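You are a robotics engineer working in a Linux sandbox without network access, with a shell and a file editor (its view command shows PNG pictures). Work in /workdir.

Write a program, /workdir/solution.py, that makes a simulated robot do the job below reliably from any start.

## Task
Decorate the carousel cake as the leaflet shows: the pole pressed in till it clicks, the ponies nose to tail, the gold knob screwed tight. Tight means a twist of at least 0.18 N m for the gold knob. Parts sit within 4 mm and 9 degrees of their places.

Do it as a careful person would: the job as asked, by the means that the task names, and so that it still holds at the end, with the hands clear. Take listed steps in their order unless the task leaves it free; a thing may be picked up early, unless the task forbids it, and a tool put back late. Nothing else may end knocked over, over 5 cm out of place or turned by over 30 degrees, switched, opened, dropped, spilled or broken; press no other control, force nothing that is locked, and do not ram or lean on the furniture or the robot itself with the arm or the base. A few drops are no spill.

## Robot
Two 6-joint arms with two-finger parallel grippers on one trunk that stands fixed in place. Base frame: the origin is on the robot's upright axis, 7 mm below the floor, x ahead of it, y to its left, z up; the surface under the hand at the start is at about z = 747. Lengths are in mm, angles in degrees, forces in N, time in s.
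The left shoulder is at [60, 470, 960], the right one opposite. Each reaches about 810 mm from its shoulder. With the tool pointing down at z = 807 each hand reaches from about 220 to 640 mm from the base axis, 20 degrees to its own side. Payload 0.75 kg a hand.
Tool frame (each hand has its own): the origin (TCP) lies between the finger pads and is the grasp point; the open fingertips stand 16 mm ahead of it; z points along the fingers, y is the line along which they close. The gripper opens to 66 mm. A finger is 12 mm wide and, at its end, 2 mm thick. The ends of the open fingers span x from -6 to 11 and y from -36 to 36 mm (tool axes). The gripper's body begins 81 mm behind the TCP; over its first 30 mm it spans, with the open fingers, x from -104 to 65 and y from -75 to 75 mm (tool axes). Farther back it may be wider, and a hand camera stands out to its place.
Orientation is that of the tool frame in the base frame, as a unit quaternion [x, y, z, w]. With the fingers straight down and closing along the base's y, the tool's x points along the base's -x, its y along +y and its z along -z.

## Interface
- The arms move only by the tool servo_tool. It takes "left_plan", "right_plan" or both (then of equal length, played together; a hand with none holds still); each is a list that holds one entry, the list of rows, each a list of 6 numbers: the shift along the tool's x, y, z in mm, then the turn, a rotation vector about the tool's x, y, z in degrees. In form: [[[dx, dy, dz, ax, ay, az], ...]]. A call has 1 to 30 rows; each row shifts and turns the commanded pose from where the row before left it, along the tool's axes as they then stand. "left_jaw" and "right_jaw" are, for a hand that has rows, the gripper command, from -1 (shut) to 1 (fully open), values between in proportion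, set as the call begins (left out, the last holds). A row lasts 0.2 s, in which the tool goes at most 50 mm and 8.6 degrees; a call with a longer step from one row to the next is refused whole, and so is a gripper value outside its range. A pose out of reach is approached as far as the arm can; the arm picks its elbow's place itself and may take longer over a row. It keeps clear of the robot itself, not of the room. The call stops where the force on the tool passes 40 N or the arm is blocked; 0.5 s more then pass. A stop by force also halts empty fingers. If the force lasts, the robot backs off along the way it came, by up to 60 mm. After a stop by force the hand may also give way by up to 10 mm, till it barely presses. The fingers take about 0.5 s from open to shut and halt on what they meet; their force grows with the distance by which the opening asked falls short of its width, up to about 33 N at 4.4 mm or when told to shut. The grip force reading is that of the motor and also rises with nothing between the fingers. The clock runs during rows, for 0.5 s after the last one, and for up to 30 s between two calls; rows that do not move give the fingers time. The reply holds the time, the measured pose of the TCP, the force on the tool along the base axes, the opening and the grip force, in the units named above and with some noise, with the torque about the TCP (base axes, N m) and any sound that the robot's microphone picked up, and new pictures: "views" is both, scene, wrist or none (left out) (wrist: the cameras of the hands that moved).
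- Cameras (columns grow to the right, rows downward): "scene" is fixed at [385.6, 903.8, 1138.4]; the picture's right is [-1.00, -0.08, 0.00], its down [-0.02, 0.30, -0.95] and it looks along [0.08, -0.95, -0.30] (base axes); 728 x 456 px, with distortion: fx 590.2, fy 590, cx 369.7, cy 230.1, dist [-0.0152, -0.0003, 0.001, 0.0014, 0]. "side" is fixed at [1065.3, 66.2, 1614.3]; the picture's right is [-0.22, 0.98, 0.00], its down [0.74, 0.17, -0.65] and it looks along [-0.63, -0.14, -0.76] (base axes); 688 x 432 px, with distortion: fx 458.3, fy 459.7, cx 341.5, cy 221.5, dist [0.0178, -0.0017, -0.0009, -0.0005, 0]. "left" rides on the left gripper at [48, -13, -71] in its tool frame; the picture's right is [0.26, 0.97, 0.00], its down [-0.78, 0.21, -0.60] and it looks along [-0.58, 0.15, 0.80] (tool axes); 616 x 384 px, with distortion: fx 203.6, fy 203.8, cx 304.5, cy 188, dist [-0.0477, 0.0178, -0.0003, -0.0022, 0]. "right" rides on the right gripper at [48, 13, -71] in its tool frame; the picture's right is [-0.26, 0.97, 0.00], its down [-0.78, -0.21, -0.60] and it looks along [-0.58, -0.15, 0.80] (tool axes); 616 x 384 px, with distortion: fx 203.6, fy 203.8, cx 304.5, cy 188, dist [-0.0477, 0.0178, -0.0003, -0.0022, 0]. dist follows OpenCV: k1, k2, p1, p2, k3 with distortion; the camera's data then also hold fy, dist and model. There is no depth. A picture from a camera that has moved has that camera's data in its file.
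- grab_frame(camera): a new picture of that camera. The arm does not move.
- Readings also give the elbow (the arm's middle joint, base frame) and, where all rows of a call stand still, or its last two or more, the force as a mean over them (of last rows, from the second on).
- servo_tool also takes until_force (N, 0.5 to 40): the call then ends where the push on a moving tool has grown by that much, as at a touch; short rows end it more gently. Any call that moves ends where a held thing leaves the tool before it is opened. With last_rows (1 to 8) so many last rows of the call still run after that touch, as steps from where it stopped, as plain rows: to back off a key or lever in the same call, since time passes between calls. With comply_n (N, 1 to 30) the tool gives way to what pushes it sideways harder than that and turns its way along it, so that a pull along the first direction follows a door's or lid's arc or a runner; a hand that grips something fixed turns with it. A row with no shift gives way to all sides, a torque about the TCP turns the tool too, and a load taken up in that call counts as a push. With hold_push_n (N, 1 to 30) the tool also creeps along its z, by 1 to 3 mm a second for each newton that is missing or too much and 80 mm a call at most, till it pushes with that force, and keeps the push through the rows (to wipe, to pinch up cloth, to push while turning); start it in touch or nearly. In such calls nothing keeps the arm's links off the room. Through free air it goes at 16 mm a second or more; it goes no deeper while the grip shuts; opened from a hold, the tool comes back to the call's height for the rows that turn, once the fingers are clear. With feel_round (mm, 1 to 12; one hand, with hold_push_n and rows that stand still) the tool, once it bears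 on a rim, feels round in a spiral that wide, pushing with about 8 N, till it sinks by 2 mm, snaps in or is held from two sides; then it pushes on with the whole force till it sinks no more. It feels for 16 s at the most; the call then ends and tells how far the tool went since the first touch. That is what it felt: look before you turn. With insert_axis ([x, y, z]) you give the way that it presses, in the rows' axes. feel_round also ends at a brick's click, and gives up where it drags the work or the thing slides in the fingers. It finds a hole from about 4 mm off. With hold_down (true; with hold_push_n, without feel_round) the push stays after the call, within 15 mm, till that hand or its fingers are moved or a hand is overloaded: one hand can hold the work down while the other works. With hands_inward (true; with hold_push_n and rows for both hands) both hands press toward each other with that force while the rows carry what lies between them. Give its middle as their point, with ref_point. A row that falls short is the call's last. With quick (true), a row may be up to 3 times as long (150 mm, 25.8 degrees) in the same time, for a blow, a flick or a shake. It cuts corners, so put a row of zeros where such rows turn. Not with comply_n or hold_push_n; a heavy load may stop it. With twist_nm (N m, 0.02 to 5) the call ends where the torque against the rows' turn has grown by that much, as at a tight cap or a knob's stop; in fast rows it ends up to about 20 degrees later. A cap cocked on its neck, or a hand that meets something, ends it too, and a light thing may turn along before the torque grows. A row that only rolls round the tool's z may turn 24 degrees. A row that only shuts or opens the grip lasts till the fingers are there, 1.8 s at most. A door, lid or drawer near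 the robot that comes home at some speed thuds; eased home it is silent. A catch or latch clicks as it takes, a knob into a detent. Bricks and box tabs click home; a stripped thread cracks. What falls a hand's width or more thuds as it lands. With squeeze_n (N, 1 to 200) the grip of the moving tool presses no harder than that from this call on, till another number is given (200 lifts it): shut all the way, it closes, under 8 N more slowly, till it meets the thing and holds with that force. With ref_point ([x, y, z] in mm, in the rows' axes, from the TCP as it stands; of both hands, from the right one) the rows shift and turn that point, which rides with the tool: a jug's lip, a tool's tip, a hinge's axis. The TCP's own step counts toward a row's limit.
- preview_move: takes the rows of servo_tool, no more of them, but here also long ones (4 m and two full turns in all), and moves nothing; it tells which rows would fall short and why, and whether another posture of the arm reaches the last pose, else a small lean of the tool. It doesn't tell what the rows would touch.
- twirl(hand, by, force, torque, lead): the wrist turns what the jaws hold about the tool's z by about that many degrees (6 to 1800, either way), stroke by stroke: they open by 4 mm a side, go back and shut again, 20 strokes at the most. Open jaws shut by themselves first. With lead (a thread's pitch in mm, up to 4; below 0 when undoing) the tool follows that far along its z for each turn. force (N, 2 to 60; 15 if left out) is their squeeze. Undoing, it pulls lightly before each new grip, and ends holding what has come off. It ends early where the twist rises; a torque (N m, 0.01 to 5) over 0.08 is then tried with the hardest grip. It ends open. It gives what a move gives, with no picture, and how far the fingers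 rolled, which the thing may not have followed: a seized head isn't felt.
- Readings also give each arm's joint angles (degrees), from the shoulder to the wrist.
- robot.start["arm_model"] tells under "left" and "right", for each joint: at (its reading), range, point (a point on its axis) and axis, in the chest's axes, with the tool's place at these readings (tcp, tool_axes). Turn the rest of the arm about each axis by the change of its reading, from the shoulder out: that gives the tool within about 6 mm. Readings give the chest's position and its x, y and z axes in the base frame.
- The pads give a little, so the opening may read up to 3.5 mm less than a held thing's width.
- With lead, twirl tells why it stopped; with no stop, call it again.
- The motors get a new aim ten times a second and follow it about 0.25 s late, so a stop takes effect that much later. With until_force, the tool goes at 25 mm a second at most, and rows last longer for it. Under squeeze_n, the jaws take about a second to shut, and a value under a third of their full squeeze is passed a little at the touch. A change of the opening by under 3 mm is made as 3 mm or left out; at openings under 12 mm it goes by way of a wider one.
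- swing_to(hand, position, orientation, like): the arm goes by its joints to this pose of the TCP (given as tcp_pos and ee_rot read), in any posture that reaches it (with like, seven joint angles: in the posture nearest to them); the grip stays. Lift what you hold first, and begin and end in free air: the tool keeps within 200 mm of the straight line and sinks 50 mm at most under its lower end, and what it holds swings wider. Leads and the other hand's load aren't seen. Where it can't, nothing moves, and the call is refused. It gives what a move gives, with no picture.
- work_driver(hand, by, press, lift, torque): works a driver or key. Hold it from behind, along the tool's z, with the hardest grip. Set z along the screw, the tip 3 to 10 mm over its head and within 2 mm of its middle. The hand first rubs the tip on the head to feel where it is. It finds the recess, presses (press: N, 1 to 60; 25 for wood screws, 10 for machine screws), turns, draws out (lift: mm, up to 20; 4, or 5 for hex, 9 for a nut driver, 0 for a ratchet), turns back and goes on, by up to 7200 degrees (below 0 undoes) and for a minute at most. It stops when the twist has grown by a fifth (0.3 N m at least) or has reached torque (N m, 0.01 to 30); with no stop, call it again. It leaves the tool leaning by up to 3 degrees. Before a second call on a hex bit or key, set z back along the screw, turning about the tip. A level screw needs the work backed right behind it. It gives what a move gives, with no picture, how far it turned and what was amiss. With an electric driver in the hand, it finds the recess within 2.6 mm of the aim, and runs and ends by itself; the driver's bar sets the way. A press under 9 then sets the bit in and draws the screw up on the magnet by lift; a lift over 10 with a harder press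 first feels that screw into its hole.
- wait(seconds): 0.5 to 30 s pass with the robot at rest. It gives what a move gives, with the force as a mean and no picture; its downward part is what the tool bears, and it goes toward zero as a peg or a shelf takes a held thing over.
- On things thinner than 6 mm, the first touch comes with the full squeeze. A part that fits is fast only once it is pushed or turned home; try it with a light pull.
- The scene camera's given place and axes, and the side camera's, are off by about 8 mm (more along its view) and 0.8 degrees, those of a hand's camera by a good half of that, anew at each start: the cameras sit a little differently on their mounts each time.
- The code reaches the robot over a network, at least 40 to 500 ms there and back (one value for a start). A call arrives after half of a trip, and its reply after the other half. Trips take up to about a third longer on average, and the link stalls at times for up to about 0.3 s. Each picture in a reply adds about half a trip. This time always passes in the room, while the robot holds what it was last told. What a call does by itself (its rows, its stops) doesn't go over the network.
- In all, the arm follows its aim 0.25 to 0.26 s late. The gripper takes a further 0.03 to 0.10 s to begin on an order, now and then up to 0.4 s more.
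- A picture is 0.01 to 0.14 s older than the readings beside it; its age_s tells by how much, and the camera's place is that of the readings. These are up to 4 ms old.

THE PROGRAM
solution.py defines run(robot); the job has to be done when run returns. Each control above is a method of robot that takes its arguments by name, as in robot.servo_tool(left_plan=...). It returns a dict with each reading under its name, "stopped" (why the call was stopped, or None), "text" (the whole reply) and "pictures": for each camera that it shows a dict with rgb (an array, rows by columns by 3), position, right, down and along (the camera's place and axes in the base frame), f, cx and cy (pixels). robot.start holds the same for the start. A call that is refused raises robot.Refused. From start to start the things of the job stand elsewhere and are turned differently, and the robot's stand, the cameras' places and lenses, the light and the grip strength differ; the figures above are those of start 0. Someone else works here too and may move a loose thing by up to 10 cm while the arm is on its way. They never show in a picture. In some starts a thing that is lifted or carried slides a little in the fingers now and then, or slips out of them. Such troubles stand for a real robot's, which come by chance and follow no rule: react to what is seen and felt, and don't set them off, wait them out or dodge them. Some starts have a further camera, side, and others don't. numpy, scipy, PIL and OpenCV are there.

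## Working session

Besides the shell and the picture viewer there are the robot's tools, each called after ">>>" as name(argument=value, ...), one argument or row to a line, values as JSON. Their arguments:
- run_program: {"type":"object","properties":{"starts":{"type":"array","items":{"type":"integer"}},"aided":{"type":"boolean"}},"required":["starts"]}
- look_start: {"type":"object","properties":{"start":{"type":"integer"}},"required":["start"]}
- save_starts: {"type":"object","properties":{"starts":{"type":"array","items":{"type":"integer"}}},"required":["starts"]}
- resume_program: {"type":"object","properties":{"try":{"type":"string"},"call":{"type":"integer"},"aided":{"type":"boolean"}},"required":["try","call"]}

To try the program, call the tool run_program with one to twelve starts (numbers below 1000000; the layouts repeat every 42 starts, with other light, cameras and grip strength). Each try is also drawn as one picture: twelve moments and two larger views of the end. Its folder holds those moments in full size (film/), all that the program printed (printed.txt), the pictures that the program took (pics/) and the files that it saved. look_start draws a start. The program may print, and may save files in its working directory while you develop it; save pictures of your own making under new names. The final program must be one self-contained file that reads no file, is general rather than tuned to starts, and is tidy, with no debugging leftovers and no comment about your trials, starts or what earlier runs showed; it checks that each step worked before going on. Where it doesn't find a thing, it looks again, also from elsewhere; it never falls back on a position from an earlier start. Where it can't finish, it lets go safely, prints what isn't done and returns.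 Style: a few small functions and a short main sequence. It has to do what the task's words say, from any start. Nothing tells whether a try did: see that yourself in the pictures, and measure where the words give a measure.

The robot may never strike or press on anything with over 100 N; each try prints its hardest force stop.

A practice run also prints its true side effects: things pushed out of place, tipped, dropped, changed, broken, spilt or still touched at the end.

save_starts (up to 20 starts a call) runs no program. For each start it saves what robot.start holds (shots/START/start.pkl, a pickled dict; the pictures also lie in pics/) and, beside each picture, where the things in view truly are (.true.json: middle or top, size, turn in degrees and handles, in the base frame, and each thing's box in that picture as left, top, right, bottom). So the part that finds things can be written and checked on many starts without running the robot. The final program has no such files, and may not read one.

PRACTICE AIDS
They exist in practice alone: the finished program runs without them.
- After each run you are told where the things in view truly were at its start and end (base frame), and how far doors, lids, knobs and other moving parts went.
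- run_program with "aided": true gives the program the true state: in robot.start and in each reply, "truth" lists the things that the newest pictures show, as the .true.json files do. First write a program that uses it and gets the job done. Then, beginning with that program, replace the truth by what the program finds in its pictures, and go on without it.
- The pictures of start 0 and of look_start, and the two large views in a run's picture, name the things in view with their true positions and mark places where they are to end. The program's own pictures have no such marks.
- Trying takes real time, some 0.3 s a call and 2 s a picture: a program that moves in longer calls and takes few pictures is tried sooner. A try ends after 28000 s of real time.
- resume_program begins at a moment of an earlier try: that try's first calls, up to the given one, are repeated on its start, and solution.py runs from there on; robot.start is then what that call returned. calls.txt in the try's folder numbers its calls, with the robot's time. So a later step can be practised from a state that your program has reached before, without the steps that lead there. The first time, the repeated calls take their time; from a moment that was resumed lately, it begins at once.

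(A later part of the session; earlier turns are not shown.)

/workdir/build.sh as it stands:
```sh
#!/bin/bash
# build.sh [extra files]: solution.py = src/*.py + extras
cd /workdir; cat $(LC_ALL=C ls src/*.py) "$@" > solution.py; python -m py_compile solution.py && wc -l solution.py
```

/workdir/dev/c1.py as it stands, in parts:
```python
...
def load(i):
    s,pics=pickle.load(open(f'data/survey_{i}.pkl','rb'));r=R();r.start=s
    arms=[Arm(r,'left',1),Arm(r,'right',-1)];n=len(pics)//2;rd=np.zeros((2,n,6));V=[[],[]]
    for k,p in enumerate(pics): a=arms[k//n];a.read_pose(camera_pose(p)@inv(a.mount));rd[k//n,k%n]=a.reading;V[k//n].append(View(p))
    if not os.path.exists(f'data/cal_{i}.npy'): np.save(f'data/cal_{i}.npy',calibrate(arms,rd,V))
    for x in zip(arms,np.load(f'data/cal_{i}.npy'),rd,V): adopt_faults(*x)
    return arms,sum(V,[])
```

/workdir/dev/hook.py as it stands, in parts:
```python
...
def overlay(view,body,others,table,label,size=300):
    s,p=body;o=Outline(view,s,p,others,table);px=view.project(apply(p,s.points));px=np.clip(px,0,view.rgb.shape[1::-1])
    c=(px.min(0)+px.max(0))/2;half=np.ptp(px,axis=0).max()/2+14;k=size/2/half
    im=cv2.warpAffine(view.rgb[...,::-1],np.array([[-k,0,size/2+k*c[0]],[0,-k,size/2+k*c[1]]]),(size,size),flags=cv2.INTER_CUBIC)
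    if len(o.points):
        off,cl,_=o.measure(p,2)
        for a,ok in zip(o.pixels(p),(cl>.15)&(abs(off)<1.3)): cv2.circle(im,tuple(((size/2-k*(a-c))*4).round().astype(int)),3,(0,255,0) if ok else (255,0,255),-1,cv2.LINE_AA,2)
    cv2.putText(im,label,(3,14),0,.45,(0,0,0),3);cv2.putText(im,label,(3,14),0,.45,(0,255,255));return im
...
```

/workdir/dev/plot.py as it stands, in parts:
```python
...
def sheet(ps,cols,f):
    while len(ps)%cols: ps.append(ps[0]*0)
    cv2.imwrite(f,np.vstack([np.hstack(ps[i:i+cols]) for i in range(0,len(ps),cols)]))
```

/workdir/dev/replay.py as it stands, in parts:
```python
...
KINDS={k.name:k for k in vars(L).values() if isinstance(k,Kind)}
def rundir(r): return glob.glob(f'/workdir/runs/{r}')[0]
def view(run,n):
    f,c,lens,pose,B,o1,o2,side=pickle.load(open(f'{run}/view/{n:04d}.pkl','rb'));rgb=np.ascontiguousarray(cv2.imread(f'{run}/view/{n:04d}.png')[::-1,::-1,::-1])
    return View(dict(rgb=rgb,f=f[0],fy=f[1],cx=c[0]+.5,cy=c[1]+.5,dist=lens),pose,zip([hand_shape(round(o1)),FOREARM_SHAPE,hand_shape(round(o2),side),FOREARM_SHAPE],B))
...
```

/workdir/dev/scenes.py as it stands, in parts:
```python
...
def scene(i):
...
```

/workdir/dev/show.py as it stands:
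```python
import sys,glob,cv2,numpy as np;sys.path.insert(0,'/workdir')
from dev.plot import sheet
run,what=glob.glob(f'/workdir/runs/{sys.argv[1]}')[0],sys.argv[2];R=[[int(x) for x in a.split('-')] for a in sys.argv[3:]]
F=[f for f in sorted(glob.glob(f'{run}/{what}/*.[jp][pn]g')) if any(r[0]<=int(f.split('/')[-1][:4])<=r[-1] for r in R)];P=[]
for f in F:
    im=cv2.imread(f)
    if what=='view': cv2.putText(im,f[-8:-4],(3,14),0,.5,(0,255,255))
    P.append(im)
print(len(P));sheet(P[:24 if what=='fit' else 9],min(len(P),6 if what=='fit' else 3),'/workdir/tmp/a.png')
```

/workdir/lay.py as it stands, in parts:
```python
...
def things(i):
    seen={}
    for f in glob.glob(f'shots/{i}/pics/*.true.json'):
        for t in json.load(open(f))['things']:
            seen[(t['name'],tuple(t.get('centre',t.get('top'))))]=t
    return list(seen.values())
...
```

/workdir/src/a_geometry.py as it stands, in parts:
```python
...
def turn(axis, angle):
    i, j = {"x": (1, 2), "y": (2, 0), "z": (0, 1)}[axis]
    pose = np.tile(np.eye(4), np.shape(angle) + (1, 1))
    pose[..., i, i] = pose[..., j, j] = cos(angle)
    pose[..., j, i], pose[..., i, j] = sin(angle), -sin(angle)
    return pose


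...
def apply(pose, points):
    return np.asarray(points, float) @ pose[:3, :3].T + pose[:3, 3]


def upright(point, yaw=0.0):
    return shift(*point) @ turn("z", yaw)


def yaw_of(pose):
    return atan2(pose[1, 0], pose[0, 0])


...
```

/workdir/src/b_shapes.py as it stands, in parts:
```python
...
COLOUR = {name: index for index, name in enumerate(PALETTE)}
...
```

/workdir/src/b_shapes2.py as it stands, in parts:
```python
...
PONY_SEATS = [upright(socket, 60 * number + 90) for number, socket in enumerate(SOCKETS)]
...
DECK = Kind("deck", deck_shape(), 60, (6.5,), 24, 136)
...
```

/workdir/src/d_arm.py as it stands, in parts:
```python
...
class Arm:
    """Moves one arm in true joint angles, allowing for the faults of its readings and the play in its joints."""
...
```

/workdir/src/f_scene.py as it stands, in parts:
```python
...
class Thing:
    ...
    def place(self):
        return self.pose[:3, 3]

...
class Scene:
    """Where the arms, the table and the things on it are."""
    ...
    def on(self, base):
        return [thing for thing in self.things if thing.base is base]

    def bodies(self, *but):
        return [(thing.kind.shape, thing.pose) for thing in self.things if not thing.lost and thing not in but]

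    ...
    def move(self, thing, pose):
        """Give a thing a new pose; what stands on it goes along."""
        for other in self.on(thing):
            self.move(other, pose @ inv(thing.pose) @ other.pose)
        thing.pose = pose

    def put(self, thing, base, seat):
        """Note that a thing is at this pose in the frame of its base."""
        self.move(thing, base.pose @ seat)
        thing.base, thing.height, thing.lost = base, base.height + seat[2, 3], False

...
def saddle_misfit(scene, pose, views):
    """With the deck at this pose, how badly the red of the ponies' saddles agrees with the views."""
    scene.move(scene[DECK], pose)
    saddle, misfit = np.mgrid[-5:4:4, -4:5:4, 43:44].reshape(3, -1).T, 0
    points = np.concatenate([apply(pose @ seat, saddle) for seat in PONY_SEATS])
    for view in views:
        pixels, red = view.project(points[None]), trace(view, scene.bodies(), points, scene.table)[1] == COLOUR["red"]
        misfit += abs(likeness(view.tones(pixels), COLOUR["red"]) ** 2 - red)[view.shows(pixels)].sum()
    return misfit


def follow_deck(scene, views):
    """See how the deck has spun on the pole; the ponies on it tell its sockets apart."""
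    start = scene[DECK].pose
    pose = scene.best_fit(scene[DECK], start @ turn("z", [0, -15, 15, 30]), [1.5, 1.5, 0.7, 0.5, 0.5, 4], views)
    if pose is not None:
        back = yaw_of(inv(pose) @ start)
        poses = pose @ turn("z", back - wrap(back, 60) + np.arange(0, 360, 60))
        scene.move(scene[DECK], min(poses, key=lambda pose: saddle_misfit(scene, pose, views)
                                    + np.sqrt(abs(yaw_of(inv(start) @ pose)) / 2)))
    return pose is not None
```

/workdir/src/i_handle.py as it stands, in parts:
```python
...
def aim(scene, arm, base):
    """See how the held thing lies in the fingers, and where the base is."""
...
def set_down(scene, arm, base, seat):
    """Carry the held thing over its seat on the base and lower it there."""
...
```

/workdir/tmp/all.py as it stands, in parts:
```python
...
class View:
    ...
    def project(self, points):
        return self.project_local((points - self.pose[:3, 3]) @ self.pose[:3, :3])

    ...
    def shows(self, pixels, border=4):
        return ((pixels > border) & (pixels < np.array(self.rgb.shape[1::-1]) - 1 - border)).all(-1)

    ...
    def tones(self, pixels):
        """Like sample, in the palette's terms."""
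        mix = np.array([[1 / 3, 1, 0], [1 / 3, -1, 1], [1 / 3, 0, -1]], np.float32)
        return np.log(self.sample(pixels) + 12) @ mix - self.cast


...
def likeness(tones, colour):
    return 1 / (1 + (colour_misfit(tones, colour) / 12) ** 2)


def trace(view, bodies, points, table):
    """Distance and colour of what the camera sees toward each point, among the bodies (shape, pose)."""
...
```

```bash
cd /workdir && python - <<'E'
from dev.ed import sub
I='src/i_*'
sub(I,"            scene.put(thing, *origin)\n","            scene.put(thing, base, seat)\n")
sub(I,'''def set_down(scene, arm, base, seat):
    """Carry the held thing over its seat on the base and lower it there."""''','''def set_down(scene, arm, base, seat, back=False):
    """Carry the held thing over its seat on the base and lower it there. Back where it stood it may go unseen."""''')
sub(I,"        aim(scene, arm, base)\n        hover","        with suppress(*[Trouble] * back):\n            aim(scene, arm, base)\n        hover")
sub(I,"set_down(scene, arm, *origin)","set_down(scene, arm, *origin, back=True)")
E
cat dev/lib.py dev/replay.py
```

```text
import glob,pickle,sys,time
exec(compile(''.join(open(f).read() for f in sorted(glob.glob('/workdir/src/*.py'))),'/workdir/tmp/all.py','exec'))
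open('/workdir/tmp/all.py','w').write(''.join(open(f).read() for f in sorted(glob.glob('/workdir/src/*.py'))))
np.set_printoptions(precision=2,suppress=True,linewidth=170)
from dev.plot import sheet,panel
def overlay(view,bodies,table,size=400,others=[],centre=None,half=None,label=''):
    O=[(Outline(view,s,p,others+[b for b in bodies if b[1] is not p],table),p) for s,p in bodies];O=[(o,p) for o,p in O if len(o.points)]
    px=np.concatenate([o.pixels(p) for o,p in O]) if O else np.array([[100,0],[500,384.]])
    c=(px.min(0)+px.max(0))/2 if centre is None else view.project(np.array(centre,float));half=half or np.ptp(px,axis=0).max()/2+8;s=size/2/half
    im=cv2.warpAffine(view.rgb[...,::-1],np.array([[-s,0,size/2+s*c[0]],[0,-s,size/2+s*c[1]]]),(size,size),flags=cv2.INTER_CUBIC)
    for o,p in O:
        off,cl,_=o.measure(p,2)
        for a,ok in zip(o.pixels(p),(cl>.15)&(abs(off)<1.3)): cv2.circle(im,tuple(((size/2-s*(a-c))*4).round().astype(int)),4,(0,255,0) if ok else (255,0,255),-1,cv2.LINE_AA,2)
    cv2.putText(im,label,(3,14),0,.45,(0,0,0),3);cv2.putText(im,label,(3,14),0,.45,(0,255,255));return im
import sys,os;sys.path.insert(0,'/workdir')
from dev.lib import *
import dev.lib as L
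KINDS={k.name:k for k in vars(L).values() if isinstance(k,Kind)}
def rundir(r): return glob.glob(f'/workdir/runs/{r}')[0]
def view(run,n):
    f,c,lens,pose,B,o1,o2,side=pickle.load(open(f'{run}/view/{n:04d}.pkl','rb'));rgb=np.ascontiguousarray(cv2.imread(f'{run}/view/{n:04d}.png')[::-1,::-1,::-1])
    return View(dict(rgb=rgb,f=f[0],fy=f[1],cx=c[0]+.5,cy=c[1]+.5,dist=lens),pose,zip([hand_shape(round(o1)),FOREARM_SHAPE,hand_shape(round(o2),side),FOREARM_SHAPE],B))
src=open('/workdir/dev/hook.py').read();exec(src[src.index('def overlay'):src.index('def _locate')])
```

```bash
cd /workdir && cat >> dev/replay.py <<'E'
class R_: pass
r_=R_();r_.start=pickle.load(open('/workdir/shots/0/start.pkl','rb'))
def state(run,n):
    f=max((f for f in glob.glob(run+'/state_*.pkl') if int(f.split('_')[-1][:-4])<=n),key=lambda f:int(f.split('_')[-1][:-4]));D=pickle.load(open(f,'rb'))
    S=Scene([Arm(r_,'left',1),Arm(r_,'right',-1)]);S.table=D['table'];vars(S).update(D['extra']);T=S.things=[Thing(KINDS[n],p) for n,p,_ in D['things']];S.ground=T[0]
    for t,(_,_,b),d,h in zip(T,D['things'],D['done'],D.get('height',[t.place[2] for t in T])): t.base=None if b is None else T[b];t.done=d;t.height=h
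    for a,x in zip(S.arms,D['arms']): a.faults,a.tips,a.command,a.mount,h,a.grip=x;a.reading=a.command
    return S
def at_fit(run,n,k=0):
    S=state(run,n);snap,i,V,spread,frame,S.table=pickle.load(open(sorted(glob.glob(f'{run}/fit/{n:04d}_????.pkl'))[k],'rb'))
    for t,(_,p) in zip(S.things,snap): t.pose=p
    return S,S.things[i],[view(run,v) for v in V],spread,frame
E
python - <<'E'
from dev.replay import *
run=rundir('033_start12')
for n in (502,512,583,566):
    S,t,V,_,_=at_fit(run,n);d=S[DECK];S.move(d,upright(d.place,-62.3));p=d.pose
    print(n,len(V),np.array([saddle_misfit(S,p@turn('z',a),V) for a in range(0,360,60)]))
E
python dev/show.py '033_start12' view 502 512 
```

```text
502 1 [7.03 8.92 3.97 6.98 3.06 4.98]
512 1 [3.47 5.41 7.38 3.47 3.47 3.47]
583 1 [2.13 3.1  7.03 2.13 2.13 2.13]
566 20 [49.31 80.84 75.15 78.82 76.16 82.11]
2
```

View /workdir/tmp/a.png

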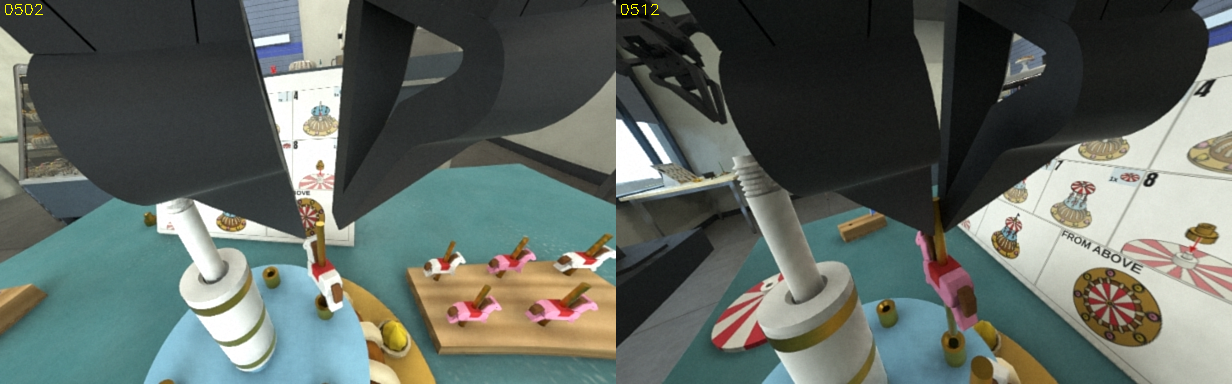

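```bash
cd /workdir && python - <<'E'
from dev.ed import sub
F='src/f_*'
s=open(__import__('glob').glob(F)[0]).read();old=s[s.index('    saddle, misfit'):s.index('def follow_deck')]
sub(F,old,'''    region, misfit = np.mgrid[-9:9:3, -9:10:3, 39:50:5].reshape(3, -1).T, 0
    points = np.array([apply(pose @ seat, region) for seat in PONY_SEATS])
    for view in views:
        pixels, colours = view.project(points), trace(view, scene.bodies(), points.reshape(-1, 3), scene.table)[1]
        seen, expected = (np.sqrt((red & view.shows(pixels)).sum(1) + 1) for red in
                          (likeness(view.tones(pixels), COLOUR["red"]) > 0.7, colours.reshape(6, -1) == COLOUR["red"]))
        misfit += ((seen - expected) ** 2).sum()
    return misfit


''')
E
python - <<'E'
from dev.replay import *
run=rundir('033_start12')
for n in (502,512,583,566):
    S,t,V,_,_=at_fit(run,n);d=S[DECK];S.move(d,upright(d.place,-62.3));p=d.pose
    print(n,len(V),np.array([saddle_misfit(S,p@turn('z',a),V) for a in range(0,360,60)]))
for v in V: print(np.array([saddle_misfit(S,p@turn('z',a),[v]) for a in range(0,360,60)]).round(),end=' ')
E
```

```text
502 1 [ 2.67 45.19 16.54 32.8  16.   20.  ]
512 1 [18.    3.67 50.58 18.   18.   18.  ]
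583 1 [16.8   3.18 48.54 16.8  16.8  16.8 ]
566 20 [ 90.34 274.58 268.66 275.92 224.66 269.82]
[ 9.  5. 30. 21. 22. 26.] [ 0. 44. 26. 30. 37. 36.] [ 2. 47. 30. 34. 39. 30.] [ 1. 30. 35. 40. 42. 41.] [ 0. 39. 39. 35. 23. 23.] [0. 0. 0. 0. 0. 0.] [0. 0. 0. 0. 0. 0.] [20. 11. 29. 28.  8. 35.] [ 3. 30. 13. 23. 23.  0.] [0. 0. 0. 0. 0. 0.] [1. 1. 1. 1. 1. 1.] [10.  0.  0.  0.  6.  1.] [1. 3. 3. 3. 3. 3.] [ 8. 28. 38.  7.  9. 25.] [0. 0. 0. 0. 0. 0.] [0. 0. 0. 0. 0. 0.] [0. 0. 0. 0. 0. 0.] [18. 10. 26. 28.  3. 24.] [17. 28.  0. 27.  9. 24.] [0. 0. 0. 0. 0. 0.] 
```

```bash
cd /workdir && python - <<'E'
from dev.ed import sub
sub('src/f_*',"        misfit += ((seen - expected) ** 2).sum()\n","        misfit += (np.where(seen < expected, 1, 0.12) * (seen - expected) ** 2).sum()   # other things are red too\n")
E
python - <<'E'
from dev.replay import *
run=rundir('033_start12')
for n in (502,512,583,566):
    S,t,V,_,_=at_fit(run,n);d=S[DECK];S.move(d,upright(d.place,-62.3));p=d.pose
    print(n,len(V),np.array([saddle_misfit(S,p@turn('z',a),V) for a in range(0,360,60)]))
for v in V: print(np.array([saddle_misfit(S,p@turn('z',a),[v]) for a in range(0,360,60)]).round(),end=' ')
E
./build.sh dev/hook.py
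```

```text
502 1 [ 2.67 31.11  2.46 18.72  1.92  5.92]
512 1 [ 2.16  0.44 34.74  2.16  2.16  2.16]
583 1 [ 2.02  0.38 33.75  2.02  2.02  2.02]
566 20 [ 86.85 192.05 186.13 193.39 142.13 190.21]
[ 9.  1. 25. 16. 17. 22.] [ 0. 31. 13. 18. 24. 23.] [ 2. 31. 15. 19. 24. 15.] [ 1. 14. 20. 25. 26. 25.] [ 0. 18. 18. 15.  3.  3.] [0. 0. 0. 0. 0. 0.] [0. 0. 0. 0. 0. 0.] [20.  9. 27. 25.  5. 33.] [ 0. 27. 10. 20. 20.  0.] [0. 0. 0. 0. 0. 0.] [0. 0. 0. 0. 0. 0.] [10.  0.  0.  0.  6.  1.] [1. 0. 0. 0. 0. 0.] [ 8. 22. 32.  2.  4. 20.] [0. 0. 0. 0. 0. 0.] [0. 0. 0. 0. 0. 0.] [0. 0. 0. 0. 0. 0.] [18. 10. 26. 28.  3. 24.] [17. 28.  0. 27.  9. 24.] [0. 0. 0. 0. 0. 0.] 1588 solution.py
```

```bash
cd /workdir && python - <<'E'
from dev.ed import sub
F='src/f_*'
sub(F,'''(likeness(view.tones(pixels), COLOUR["red"]) > 0.7, colours''','''(view.tones(pixels) @ REDNESS > 0.4, colours''')
sub(F,"tones[:, 1] - tones[:, 2]","tones @ REDNESS")
sub(F,"WORK_AREA = ","REDNESS = np.array([0, 1, -1])\nWORK_AREA = ")
sub(F,"1, 0.12)","1, 0.08)")
E
python - <<'E'
from dev.replay import *
run=rundir('033_start12')
for n in (502,512,583,566):
    S,t,V,_,_=at_fit(run,n);d=S[DECK];S.move(d,upright(d.place,-62.3));p=d.pose
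    print(n,len(V),np.array([saddle_misfit(S,p@turn('z',a),V) for a in range(0,360,60)]))
for v in V: print(np.array([saddle_misfit(S,p@turn('z',a),[v]) for a in range(0,360,60)]).round(),end=' ')
E
./build.sh dev/hook.py
```

```text
502 1 [ 1.8  30.67  2.01 18.28  1.47  5.47]
512 1 [ 2.31  0.74 34.89  2.31  2.31  2.31]
583 1 [ 2.4   0.8  34.14  2.4   2.4   2.4 ]
566 20 [ 59.88 189.66 184.35 191.71 140.19 188.2 ]
[ 5.  1. 25. 16. 18. 22.] [ 0. 31. 13. 17. 24. 23.] [ 1. 31. 15. 19. 23. 15.] [ 0. 14. 19. 24. 26. 25.] [ 0. 17. 17. 14.  2.  2.] [0. 0. 0. 0. 0. 0.] [0. 0. 0. 0. 0. 0.] [16.  7. 25. 24.  4. 31.] [ 1. 28. 11. 20. 20.  0.] [0. 0. 0. 0. 0. 0.] [0. 0. 0. 0. 0. 0.] [5. 0. 0. 0. 6. 1.] [0. 1. 1. 1. 1. 1.] [ 3. 22. 32.  2.  4. 20.] [0. 0. 0. 0. 0. 0.] [0. 0. 0. 0. 0. 0.] [0. 0. 0. 0. 0. 0.] [18. 10. 26. 28.  3. 24.] [11. 28.  0. 27.  9. 24.] [0. 0. 0. 0. 0. 0.] 1589 solution.py
```

```bash
cd /workdir && python - <<'E'
from dev.replay import *
run=rundir('033_start12')
S,t,V,_,_=at_fit(run,566);d=S[DECK];S.move(d,upright(d.place,-62.3));p=S.on(d)[0];print(p.place,yaw_of(p.pose))
sheet([overlay(V[i],(p.kind.shape,p.pose),S.bodies(p),S.table,str(i),240) for i in (0,7,11,17,18)],5,'tmp/a.png')
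E
```

```text
[483.71 -25.58 850.39] 27.697871001882792
```

View /workdir/tmp/a.png

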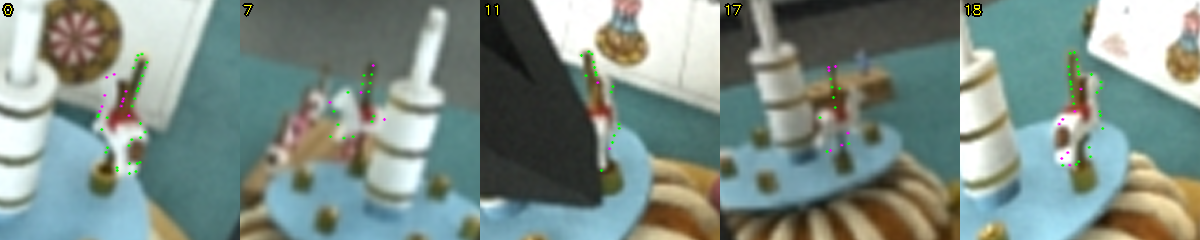

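>>> run_program(
  starts=[12,13,14,15,16,17],
  aided=true,
)

```text
start 12: the program ran to its end; ended at 3142 s after 1493 calls; force stops 0; side effects: none; picture: runs/034_start12/film.png
truly, at the start (base frame, mm): carousel ring cake middle [487.0, 26.0, 792.0], turned -92.0 degrees; carousel deck middle [544.0, 300.0, 756.0], turned -90.0 degrees; carousel barrel middle [378.0, -285.0, 783.0], turned 63.0 degrees; white sugar pony middle [560.0, -171.0, 792.0], turned -91.0 degrees; pink sugar pony middle [502.0, -248.0, 792.0], turned -91.0 degrees; white sugar pony middle [556.0, -327.0, 792.0], turned -91.0 degrees; pink sugar pony middle [558.0, -249.0, 792.0], turned -91.0 degrees; white sugar pony middle [500.0, -326.0, 792.0], turned -91.0 degrees; pink sugar pony middle [504.0, -170.0, 792.0], turned -91.0 degrees; striped canopy middle [345.0, 308.0, 766.0], turned -88.0 degrees; blue flag middle [558.0, 445.0, 779.0], turned -83.0 degrees; pink meringue middle [338.0, -347.0, 762.0], turned -42.0 degrees; yellow meringue middle [492.0, -468.0, 762.0], turned 80.0 degrees; pink meringue middle [352.0, -148.0, 762.0], turned -83.0 degrees; yellow meringue middle [405.0, -147.0, 762.0], turned 92.0 degrees; pink meringue middle [275.0, -434.0, 762.0], turned -81.0 degrees
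truly, at the end (base frame, mm): carousel ring cake middle [437.0, 12.0, 792.0], turned -94.0 degrees; carousel deck middle [438.0, 12.0, 858.0], turned -173.0 degrees; carousel barrel middle [438.0, 12.0, 901.0], turned -114.0 degrees; white sugar pony middle [541.0, -201.0, 779.0], turned -31.0 degrees; pink sugar pony middle [489.0, 23.0, 893.0], turned 100.0 degrees; white sugar pony middle [448.0, 36.0, 859.0], turned 123.0 degrees; pink sugar pony middle [654.0, -316.0, 753.0], turned 93.0 degrees; white sugar pony middle [467.0, -26.0, 893.0], turned 52.0 degrees; pink sugar pony middle [414.0, -33.0, 893.0], turned -8.0 degrees; striped canopy middle [345.0, 308.0, 766.0], turned -88.0 degrees; blue flag middle [558.0, 445.0, 779.0], turned -83.0 degrees; pink meringue middle [492.0, 121.0, 774.0], turned -52.0 degrees; yellow meringue middle [409.0, 122.0, 775.0], turned -90.0 degrees; pink meringue middle [383.0, -98.0, 774.0], turned 172.0 degrees; yellow meringue middle [553.0, 51.0, 774.0], turned -59.0 degrees; pink meringue middle [339.0, 63.0, 777.0], turned -166.0 degrees
Looking again: the pink meringue is not where it should be.
Looking again: the deck is not where it should be.
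Looking again: the white pony is not where it should be.
Looking again: the deck is not where it should be.
Looking again: the deck is not where it should be.
Looking again: the place for the white pony has moved.
Looking again: the place for the white pony has moved.
Looking again: the place for the white pony has moved.
Looking again: the place for the white pony has moved.
Looking again: the place for the white pony has moved.
Looking again: the place for the white pony has moved.
Looking again: the white pony does not go into its place.
Stopped: the white pony is nowhere to be seen. Not done: set ponies, set canopy, screw knob, set flag

start 13: the program ran to its end; ended at 1898 s after 1124 calls; force stops 0; side effects: none; picture: runs/034_start13/film.png
truly, at the start (base frame, mm): carousel ring cake middle [494.0, 36.0, 793.0], turned 179.0 degrees; carousel deck middle [589.0, 289.0, 756.0], turned -100.0 degrees; carousel barrel middle [298.0, -441.0, 784.0], turned -21.0 degrees; white sugar pony middle [556.0, -187.0, 793.0], turned -95.0 degrees; pink sugar pony middle [493.0, -260.0, 793.0], turned -95.0 degrees; white sugar pony middle [543.0, -342.0, 793.0], turned -95.0 degrees; pink sugar pony middle [549.0, -265.0, 793.0], turned -95.0 degrees; white sugar pony middle [487.0, -338.0, 793.0], turned -95.0 degrees; pink sugar pony middle [500.0, -182.0, 793.0], turned -95.0 degrees; striped canopy middle [352.0, 285.0, 766.0], turned -89.0 degrees; blue flag middle [703.0, 402.0, 779.0], turned -92.0 degrees; pink meringue middle [322.0, 151.0, 762.0], turned 99.0 degrees; yellow meringue middle [327.0, -236.0, 762.0], turned 130.0 degrees; pink meringue middle [396.0, -364.0, 762.0], turned 17.0 degrees; yellow meringue middle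 [408.0, -234.0, 762.0], turned -128.0 degrees; pink meringue middle [422.0, -294.0, 762.0], turned -146.0 degrees
truly, at the end (base frame, mm): carousel ring cake middle [468.0, 20.0, 793.0], turned 178.0 degrees; carousel deck middle [467.0, 19.0, 858.0], turned 145.0 degrees; carousel barrel middle [468.0, 19.0, 902.0], turned -92.0 degrees; white sugar pony middle [422.0, 45.0, 894.0], turned -126.0 degrees; pink sugar pony middle [516.0, -14.0, 894.0], turned 57.0 degrees; white sugar pony middle [512.0, 45.0, 894.0], turned 117.0 degrees; pink sugar pony middle [467.0, 71.0, 894.0], turned 174.0 degrees; white sugar pony middle [467.0, -37.0, 894.0], turned -5.0 degrees; pink sugar pony middle [418.0, -9.0, 894.0], turned -62.0 degrees; striped canopy middle [468.0, 19.0, 956.0], turned 147.0 degrees; blue flag middle [474.0, 7.0, 1013.0], turned -62.0 degrees; pink meringue middle [417.0, -92.0, 774.0], turned 141.0 degrees; yellow meringue middle [353.0, -24.0, 774.0], turned -16.0 degrees; pink meringue middle [356.0, 71.0, 774.0], turned -89.0 degrees; yellow meringue middle [583.0, 63.0, 774.0], turned 89.0 degrees; pink meringue middle [579.0, -31.0, 774.0], turned 60.0 degrees
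Looking again: the deck is not where it should be.
Looking again: the flag is not as it was in the fingers.
The cake is decorated.

start 14: the program ran to its end; ended at 5343 s after 2751 calls; force stops 0; side effects: none; picture: runs/034_start14/film.png
truly, at the start (base frame, mm): carousel ring cake middle [460.0, -101.0, 777.0], turned -95.0 degrees; carousel deck middle [530.0, 154.0, 741.0], turned -82.0 degrees; carousel barrel middle [419.0, -557.0, 768.0], turned -46.0 degrees; white sugar pony middle [498.0, -307.0, 777.0], turned -96.0 degrees; pink sugar pony middle [433.0, -378.0, 777.0], turned -96.0 degrees; white sugar pony middle [480.0, -462.0, 777.0], turned -96.0 degrees; pink sugar pony middle [489.0, -384.0, 777.0], turned -96.0 degrees; white sugar pony middle [425.0, -456.0, 777.0], turned -96.0 degrees; pink sugar pony middle [442.0, -301.0, 777.0], turned -96.0 degrees; striped canopy middle [338.0, 197.0, 750.0], turned -87.0 degrees; blue flag middle [537.0, 284.0, 764.0], turned -116.0 degrees; pink meringue middle [279.0, -389.0, 747.0], turned -69.0 degrees; yellow meringue middle [562.0, -301.0, 747.0], turned 73.0 degrees; pink meringue middle [368.0, -276.0, 747.0], turned 0.0 degrees; yellow meringue middle [339.0, -365.0, 747.0], turned -42.0 degrees; pink meringue middle [290.0, -504.0, 747.0], turned -28.0 degrees
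truly, at the end (base frame, mm): carousel ring cake middle [435.0, -76.0, 777.0], turned -95.0 degrees; carousel deck middle [436.0, -76.0, 843.0], turned -32.0 degrees; carousel barrel middle [436.0, -76.0, 886.0], turned 2.0 degrees; white sugar pony middle [439.0, -133.0, 878.0], turned -17.0 degrees; pink sugar pony middle [432.0, -19.0, 878.0], turned 163.0 degrees; white sugar pony middle [390.0, -54.0, 878.0], turned -107.0 degrees; pink sugar pony middle [393.0, -105.0, 878.0], turned -47.0 degrees; white sugar pony middle [484.0, -45.0, 878.0], turned 103.0 degrees; pink sugar pony middle [482.0, -99.0, 878.0], turned 73.0 degrees; striped canopy middle [435.0, -76.0, 940.0], turned -95.0 degrees; blue flag middle [441.0, -89.0, 997.0], turned -70.0 degrees; pink meringue middle [492.0, 34.0, 759.0], turned -20.0 degrees; yellow meringue middle [398.0, 41.0, 759.0], turned -141.0 degrees; pink meringue middle [545.0, -132.0, 759.0], turned 47.0 degrees; yellow meringue middle [553.0, -39.0, 759.0], turned 122.0 degrees; pink meringue middle [326.0, -19.0, 759.0], turned 64.0 degrees
torque grew by the amount asked; the commanded pose is now the measured one.
Looking again: the right arm stopped in row 6 (right hand): the torque grew by the amount asked; the commanded pose is now the measured one.
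Looking again: the right arm stopped in row 11 (right hand): the torque grew by the amount asked; the commanded pose is now the measured one.
Looking again: the right arm stopped in row 3 (right hand): the torque grew by the amount asked; the commanded pose is now the measured one.
Looking again: the right arm stopped in row 3 (right hand): the torque grew by the amount asked; the commanded pose is now the measured one.
Looking again: the right arm stopped in row 3 (right hand): the torque grew by the amount asked; the commanded pose is now the measured one.
Looking again: the right arm stopped in row 3 (right hand): the torque grew by the amount asked; the commanded pose is now the measured one.
Looking again: the right arm stopped in row 7 (right hand): the torque grew by the amount asked; the commanded pose is now the measured one.
Looking again: the right arm stopped in row 12 (right hand): the torque grew by the amount asked; the commanded pose is now the measured one.
Looking again: the right arm stopped in row 13 (right hand): the torque grew by the amount asked; the commanded pose is now the measured one.
Looking again: the right arm stopped in row 3 (right hand): the torque grew by the amount asked; the commanded pose is now the measured one.
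Looking again: the right arm stopped in row 3 (right hand): the torque grew by the amount asked; the commanded pose is now the measured one.
Looking again: the right arm stopped in row 3 (right hand): the torque grew by the amount asked; the commanded pose is now the measured one.
Looking again: the right arm stopped in row 3 (right hand): the torque grew by the amount asked; the commanded pose is now the measured one.
Looking again: the right arm stopped in row 3 (right hand): the torque grew by the amount asked; the commanded pose is now the measured one.
Looking again: the right arm stopped in row 4 (right hand): the torque grew by the amount asked; the commanded pose is now the measured one.
Looking again: the right arm stopped in row 6 (right hand): the torque grew by the amount asked; the commanded pose is now the measured one.
Looking again: the right arm stopped in row 9 (right hand): the torque grew by the amount asked; the commanded pose is now the measured one.
The cake is decorated.

start 15: the program ran to its end; ended at 1659 s after 950 calls; force stops 0; side effects: none; picture: runs/034_start15/film.png
truly, at the start (base frame, mm): carousel ring cake middle [495.0, -78.0, 794.0], turned -98.0 degrees; carousel deck middle [655.0, 187.0, 758.0], turned -115.0 degrees; carousel barrel middle [587.0, -513.0, 785.0], turned -14.0 degrees; white sugar pony middle [554.0, -304.0, 794.0], turned -97.0 degrees; pink sugar pony middle [488.0, -375.0, 794.0], turned -97.0 degrees; white sugar pony middle [534.0, -459.0, 794.0], turned -97.0 degrees; pink sugar pony middle [544.0, -382.0, 794.0], turned -97.0 degrees; white sugar pony middle [478.0, -452.0, 794.0], turned -97.0 degrees; pink sugar pony middle [498.0, -297.0, 794.0], turned -97.0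 degrees; striped canopy middle [416.0, 180.0, 768.0], turned -93.0 degrees; blue flag middle [538.0, 338.0, 781.0], turned -105.0 degrees; pink meringue middle [309.0, -358.0, 764.0], turned -127.0 degrees; yellow meringue middle [360.0, -272.0, 764.0], turned -179.0 degrees; pink meringue middle [324.0, -15.0, 764.0], turned -180.0 degrees; yellow meringue middle [282.0, -221.0, 764.0], turned -75.0 degrees; pink meringue middle [615.0, -296.0, 764.0], turned -174.0 degrees
truly, at the end (base frame, mm): carousel ring cake middle [460.0, -57.0, 794.0], turned -98.0 degrees; carousel deck middle [460.0, -57.0, 860.0], turned -150.0 degrees; carousel barrel middle [460.0, -57.0, 904.0], turned 88.0 degrees; white sugar pony middle [413.0, -89.0, 895.0], turned -59.0 degrees; pink sugar pony middle [506.0, -24.0, 895.0], turned 118.0 degrees; white sugar pony middle [459.0, 2.0, 895.0], turned 179.0 degrees; pink sugar pony middle [413.0, -35.0, 895.0], turned -119.0 degrees; white sugar pony middle [507.0, -78.0, 895.0], turned 65.0 degrees; pink sugar pony middle [460.0, -116.0, 895.0], turned -1.0 degrees; striped canopy middle [460.0, -57.0, 958.0], turned -30.0 degrees; blue flag middle [464.0, -71.0, 1015.0], turned -75.0 degrees; pink meringue middle [565.0, -120.0, 776.0], turned -129.0 degrees; yellow meringue middle [490.0, -176.0, 776.0], turned 146.0 degrees; pink meringue middle [397.0, -162.0, 776.0], turned -140.0 degrees; yellow meringue middle [579.0, -27.0, 776.0], turned -121.0 degrees; pink meringue middle [356.0, 5.0, 776.0], turned 109.0 degrees
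Looking again: the pink pony is not where it should be.
The cake is decorated.

start 16: the program ran to its end; ended at 2476 s after 1350 calls; force stops 0; side effects: none; picture: runs/034_start16/film.png
truly, at the start (base frame, mm): carousel ring cake middle [414.0, 40.0, 787.0], turned -88.0 degrees; carousel deck middle [498.0, 305.0, 750.0], turned -98.0 degrees; carousel barrel middle [370.0, -416.0, 778.0], turned -12.0 degrees; white sugar pony middle [497.0, -160.0, 787.0], turned -85.0 degrees; pink sugar pony middle [448.0, -242.0, 787.0], turned -85.0 degrees; white sugar pony middle [510.0, -316.0, 787.0], turned -85.0 degrees; pink sugar pony middle [503.0, -238.0, 787.0], turned -85.0 degrees; white sugar pony middle [454.0, -320.0, 787.0], turned -85.0 degrees; pink sugar pony middle [441.0, -165.0, 787.0], turned -85.0 degrees; striped canopy middle [294.0, 295.0, 760.0], turned -68.0 degrees; blue flag middle [516.0, 467.0, 773.0], turned -64.0 degrees; pink meringue middle [310.0, -187.0, 756.0], turned -13.0 degrees; yellow meringue middle [288.0, -238.0, 756.0], turned 35.0 degrees; pink meringue middle [492.0, -412.0, 756.0], turned 0.0 degrees; yellow meringue middle [634.0, -270.0, 756.0], turned 90.0 degrees; pink meringue middle [369.0, -210.0, 756.0], turned 30.0 degrees
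truly, at the end (base frame, mm): carousel ring cake middle [372.0, 24.0, 787.0], turned -90.0 degrees; carousel deck middle [372.0, 24.0, 852.0], turned 79.0 degrees; carousel barrel middle [372.0, 24.0, 896.0], turned 29.0 degrees; white sugar pony middle [326.0, 57.0, 888.0], turned -128.0 degrees; pink sugar pony middle [414.0, -6.0, 888.0], turned 47.0 degrees; white sugar pony middle [424.0, 48.0, 888.0], turned 116.0 degrees; pink sugar pony middle [376.0, 75.0, 888.0], turned -176.0 degrees; white sugar pony middle [367.0, -27.0, 888.0], turned -3.0 degrees; pink sugar pony middle [320.0, 0.0, 888.0], turned -85.0 degrees; striped canopy middle [372.0, 24.0, 950.0], turned -52.0 degrees; blue flag middle [370.0, 9.0, 1007.0], turned -98.0 degrees; pink meringue middle [324.0, -89.0, 768.0], turned -110.0 degrees; yellow meringue middle [258.0, -23.0, 768.0], turned -108.0 degrees; pink meringue middle [259.0, 70.0, 768.0], turned 60.0 degrees; yellow meringue middle [326.0, 138.0, 768.0], turned -29.0 degrees; pink meringue middle [485.0, -24.0, 768.0], turned 173.0 degrees
Looking again: the left arm stopped in row 3 (left hand): the torque grew by the amount asked; the commanded pose is now the measured one.
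Looking again: the left arm stopped in row 3 (left hand): the torque grew by the amount asked; the commanded pose is now the measured one.
Looking again: the left arm stopped in row 3 (left hand): the torque grew by the amount asked; the commanded pose is now the measured one.
Looking again: the left arm stopped in row 3 (left hand): the torque grew by the amount asked; the commanded pose is now the measured one.
Looking again: the left arm stopped in row 3 (left hand): the torque grew by the amount asked; the commanded pose is now the measured one.
Looking again: the left arm stopped in row 3 (left hand): the torque grew by the amount asked; the commanded pose is now the measured one.
Looking again: the left arm stopped in row 3 (left hand): the torque grew by the amount asked; the commanded pose is now the measured one.
Looking again: the left arm stopped in row 6 (left hand): the torque grew by the amount asked; the commanded pose is now the measured one.
Looking again: the left arm stopped in row 8 (left hand): the torque grew by the amount asked; the commanded pose is now the measured one.
The cake is decorated.

start 17: the program ran to its end; ended at 5790 s after 3017 calls; force stops 0; side effects: none; picture: runs/034_start17/film.png
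truly, at the start (base frame, mm): carousel ring cake middle [488.0, -27.0, 786.0], turned -87.0 degrees; carousel deck middle [558.0, 234.0, 749.0], turned -78.0 degrees; carousel barrel middle [744.0, -310.0, 777.0], turned -3.0 degrees; white sugar pony middle [622.0, -211.0, 786.0], turned -86.0 degrees; pink sugar pony middle [572.0, -293.0, 786.0], turned -86.0 degrees; white sugar pony middle [634.0, -367.0, 786.0], turned -86.0 degrees; pink sugar pony middle [628.0, -289.0, 786.0], turned -86.0 degrees; white sugar pony middle [578.0, -371.0, 786.0], turned -86.0 degrees; pink sugar pony middle [566.0, -216.0, 786.0], turned -86.0 degrees; striped canopy middle [369.0, 228.0, 759.0], turned -94.0 degrees; blue flag middle [531.0, 370.0, 772.0], turned -118.0 degrees; pink meringue middle [699.0, -266.0, 755.0], turned -164.0 degrees; yellow meringue middle [460.0, -239.0, 755.0], turned 84.0 degrees; pink meringue middle [408.0, -269.0, 755.0], turned -34.0 degrees; yellow meringue middle [424.0, -349.0, 755.0], turned -89.0 degrees; pink meringue middle [483.0, -336.0, 755.0], turned 59.0 degrees
truly, at the end (base frame, mm): carousel ring cake middle [461.0, -41.0, 786.0], turned -86.0 degrees; carousel deck middle [460.0, -41.0, 851.0], turned -57.0 degrees; carousel barrel middle [460.0, -41.0, 895.0], turned 55.0 degrees; white sugar pony middle [439.0, -94.0, 887.0], turned -12.0 degrees; pink sugar pony middle [480.0, 7.0, 887.0], turned 148.0 degrees; white sugar pony middle [425.0, 4.0, 887.0], turned -132.0 degrees; pink sugar pony middle [401.0, -45.0, 887.0], turned -102.0 degrees; white sugar pony middle [517.0, -33.0, 887.0], turned 78.0 degrees; pink sugar pony middle [496.0, -86.0, 887.0], turned 18.0 degrees; striped canopy middle [460.0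, -41.0, 949.0], turned -169.0 degrees; blue flag middle [531.0, 370.0, 772.0], turned -118.0 degrees; pink meringue middle [345.0, -2.0, 767.0], turned 169.0 degrees; yellow meringue middle [570.0, 15.0, 767.0], turned 150.0 degrees; pink meringue middle [423.0, -157.0, 767.0], turned -107.0 degrees; yellow meringue middle [517.0, -150.0, 767.0], turned 131.0 degrees; pink meringue middle [578.0, -79.0, 767.0], turned 138.0 degrees
 pose is now the measured one.
Looking again: the right arm stopped in row 6 (right hand): the torque grew by the amount asked; the commanded pose is now the measured one.
Looking again: the right arm stopped in row 4 (right hand): the torque grew by the amount asked; the commanded pose is now the measured one.
Looking again: the right arm stopped in row 8 (right hand): the torque grew by the amount asked; the commanded pose is now the measured one.
Looking again: the right arm stopped in row 12 (right hand): the torque grew by the amount asked; the commanded pose is now the measured one.
Looking again: the right arm stopped in row 3 (right hand): the torque grew by the amount asked; the commanded pose is now the measured one.
Looking again: the right arm stopped in row 5 (right hand): the torque grew by the amount asked; the commanded pose is now the measured one.
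Looking again: the right arm stopped in row 3 (right hand): the torque grew by the amount asked; the commanded pose is now the measured one.
Looking again: the right arm stopped in row 3 (right hand): the torque grew by the amount asked; the commanded pose is now the measured one.
Looking again: the right arm stopped in row 4 (right hand): the torque grew by the amount asked; the commanded pose is now the measured one.
Looking again: the right arm stopped in row 6 (right hand): the torque grew by the amount asked; the commanded pose is now the measured one.
Looking again: the right arm stopped in row 12 (right hand): the torque grew by the amount asked; the commanded pose is now the measured one.
Looking again: the right arm stopped in row 4 (right hand): the torque grew by the amount asked; the commanded pose is now the measured one.
Looking again: the right arm stopped in row 3 (right hand): the torque grew by the amount asked; the commanded pose is now the measured one.
Looking again: the right arm stopped in row 6 (right hand): the torque grew by the amount asked; the commanded pose is now the measured one.
Looking again: the right arm stopped in row 3 (right hand): the torque grew by the amount asked; the commanded pose is now the measured one.
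Looking again: the right arm stopped in row 9 (right hand): the torque grew by the amount asked; the commanded pose is now the measured one.
Looking again: the right arm stopped in row 10 (right hand): the torque grew by the amount asked; the commanded pose is now the measured one.
Stopped: the knob does not get tight. Not done: screw knob, set flag
```

```bash
cd /workdir; grep END runs/034*/log.txt; for s in 13 15; do echo == $s; grep -E "STROKE|swivel|firm|locate canopy|locate knob|DECK truly" runs/034_start$s/log.txt | awk '/STROKE/{p=1}p' | tail -26 | sed -E 's/ +/ /g; s/dtilt [0-9.]+//; s/d \[[^]]*\]//' | cut -c1-110; done
```

```text
runs/034_start12/log.txt:[1493] END 2787s cpu 541 mem 214
runs/034_start13/log.txt:[1124] END 2111s cpu 254 mem 214
runs/034_start14/log.txt:[2751] END 4952s cpu 871 mem 214
runs/034_start15/log.txt:[950] END 1909s cpu 227 mem 214
runs/034_start16/log.txt:[1350] END 2607s cpu 385 mem 216
runs/034_start17/log.txt:[3017] END 5432s cpu 948 mem 214
== 13
[948] locate canopy 1 seen 0.98   at [465.05 19.23 935.06] tilt 0.2 yaw -114.9
[950] firm False
[950] STROKE left lean 49 135.0
[953] locate knob 1 seen 0.91   at [464.31 18.43 969.8 ] tilt 0.3 yaw -0.0
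[965] swivel -45 of -45 T 0.09 26.7
[966] locate canopy 1 seen 0.97   at [463.41 18.15 934.86] tilt 0.4 yaw -115.1
[967] swivel -45 of -45 T 0.14 26.7
[968] locate canopy 1 seen 0.95   at [464.04 20.15 935.02] tilt 0.2 yaw -114.8
[969] swivel -45 of -45 T 0.15 26.7
[970] locate canopy 1 seen 0.97   at [464.63 20.16 934.76] tilt 0.2 yaw -114.8
[972] firm False
[972] STROKE left lean 42 127.5
[975] locate knob 1 seen 0.85   at [462.85 18.36 969.69] tilt 0.3 yaw 0.0
[981] DECK truly 169
[981] swivel -42 of -42 T 0.17 26.1
[982] locate canopy 1 seen 0.98   at [463.21 18.78 935.04] tilt 0.4 yaw -120.0
[984] firm True
[984] STROKE left lean 49 135.0
[986] locate knob 1 seen 0.87   at [462.56 18.29 969.85] tilt 0.7 yaw -0.0
[994] DECK truly 145
[994] swivel -44 of -45 T 0.19 25.5
[995] locate canopy 1 seen 0.96   at [462.79 18.71 934.62] tilt 0.4 yaw -100.3
[997] firm True
[1102] locate canopy 20 seen 0.89   at [463.37 19.33 935.35] tilt 0.2 yaw -100.2
[1102] locate knob 20 seen 0.88   at [463.39 19.43 970.59] tilt 0.4 yaw -3.1
[1114] locate knob 1 seen 0.90   at [464.26 19.04 970.97] tilt 0.6 yaw -3.1
== 15
[883] locate canopy 1 seen 0.97   at [464.69 -51.55 940.02] tilt 0.2 yaw 151.1
[884] swivel -40 of -40 T 0.2 26.1
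[885] locate canopy 1 seen 0.97   at [464.72 -51.53 940.29] tilt 0.4 yaw 150.8
[886] swivel -40 of -40 T 0.2 25.7
[887] locate canopy 1 seen 0.97   at [465.19 -51.07 940.36] tilt 0.5 yaw 151.0
[889] firm False
[889] STROKE right lean 35 105.0
[891] locate knob 1 seen 0.87   at [465.28 -50.43 975.97] tilt 1.1 yaw -0.0
[895] swivel -52 of -52 T 0.13 25.4
[896] locate canopy 1 seen 0.97   at [464.82 -51.99 939.89] tilt 0.4 yaw 150.8
[897] swivel -52 of -52 T 0.21 25.4
[898] locate canopy 1 seen 0.95   at [465.43 -50.71 940.38] tilt 0.4 yaw 151.0
[900] firm False
[900] STROKE right lean 49 120.0
[903] locate knob 1 seen 0.84   at [464.78 -50.29 976.04] tilt 1.2 yaw 0.0
[908] DECK truly -134
[908] swivel -40 of -40 T 0.11 26.9
[909] locate canopy 1 seen 0.96   at [464.75 -51.3 939.48] tilt 0.3 yaw 144.5
[911] firm True
[911] STROKE right lean 35 112.5
[913] locate knob 1 seen 0.76   at [465.14 -51.58 975.98] tilt 0.5 yaw 0.0
[920] DECK truly -150
[920] swivel -37 of -38 T 0.14 25.7
[921] locate canopy 1 seen 0.95   at [464.81 -51.29 939.91] tilt 0.2 yaw 128.1
[923] firm True
[935] locate knob 1 seen 0.87   at [465.14 -49.56 975.91] tilt 1.0 yaw -8.9
```

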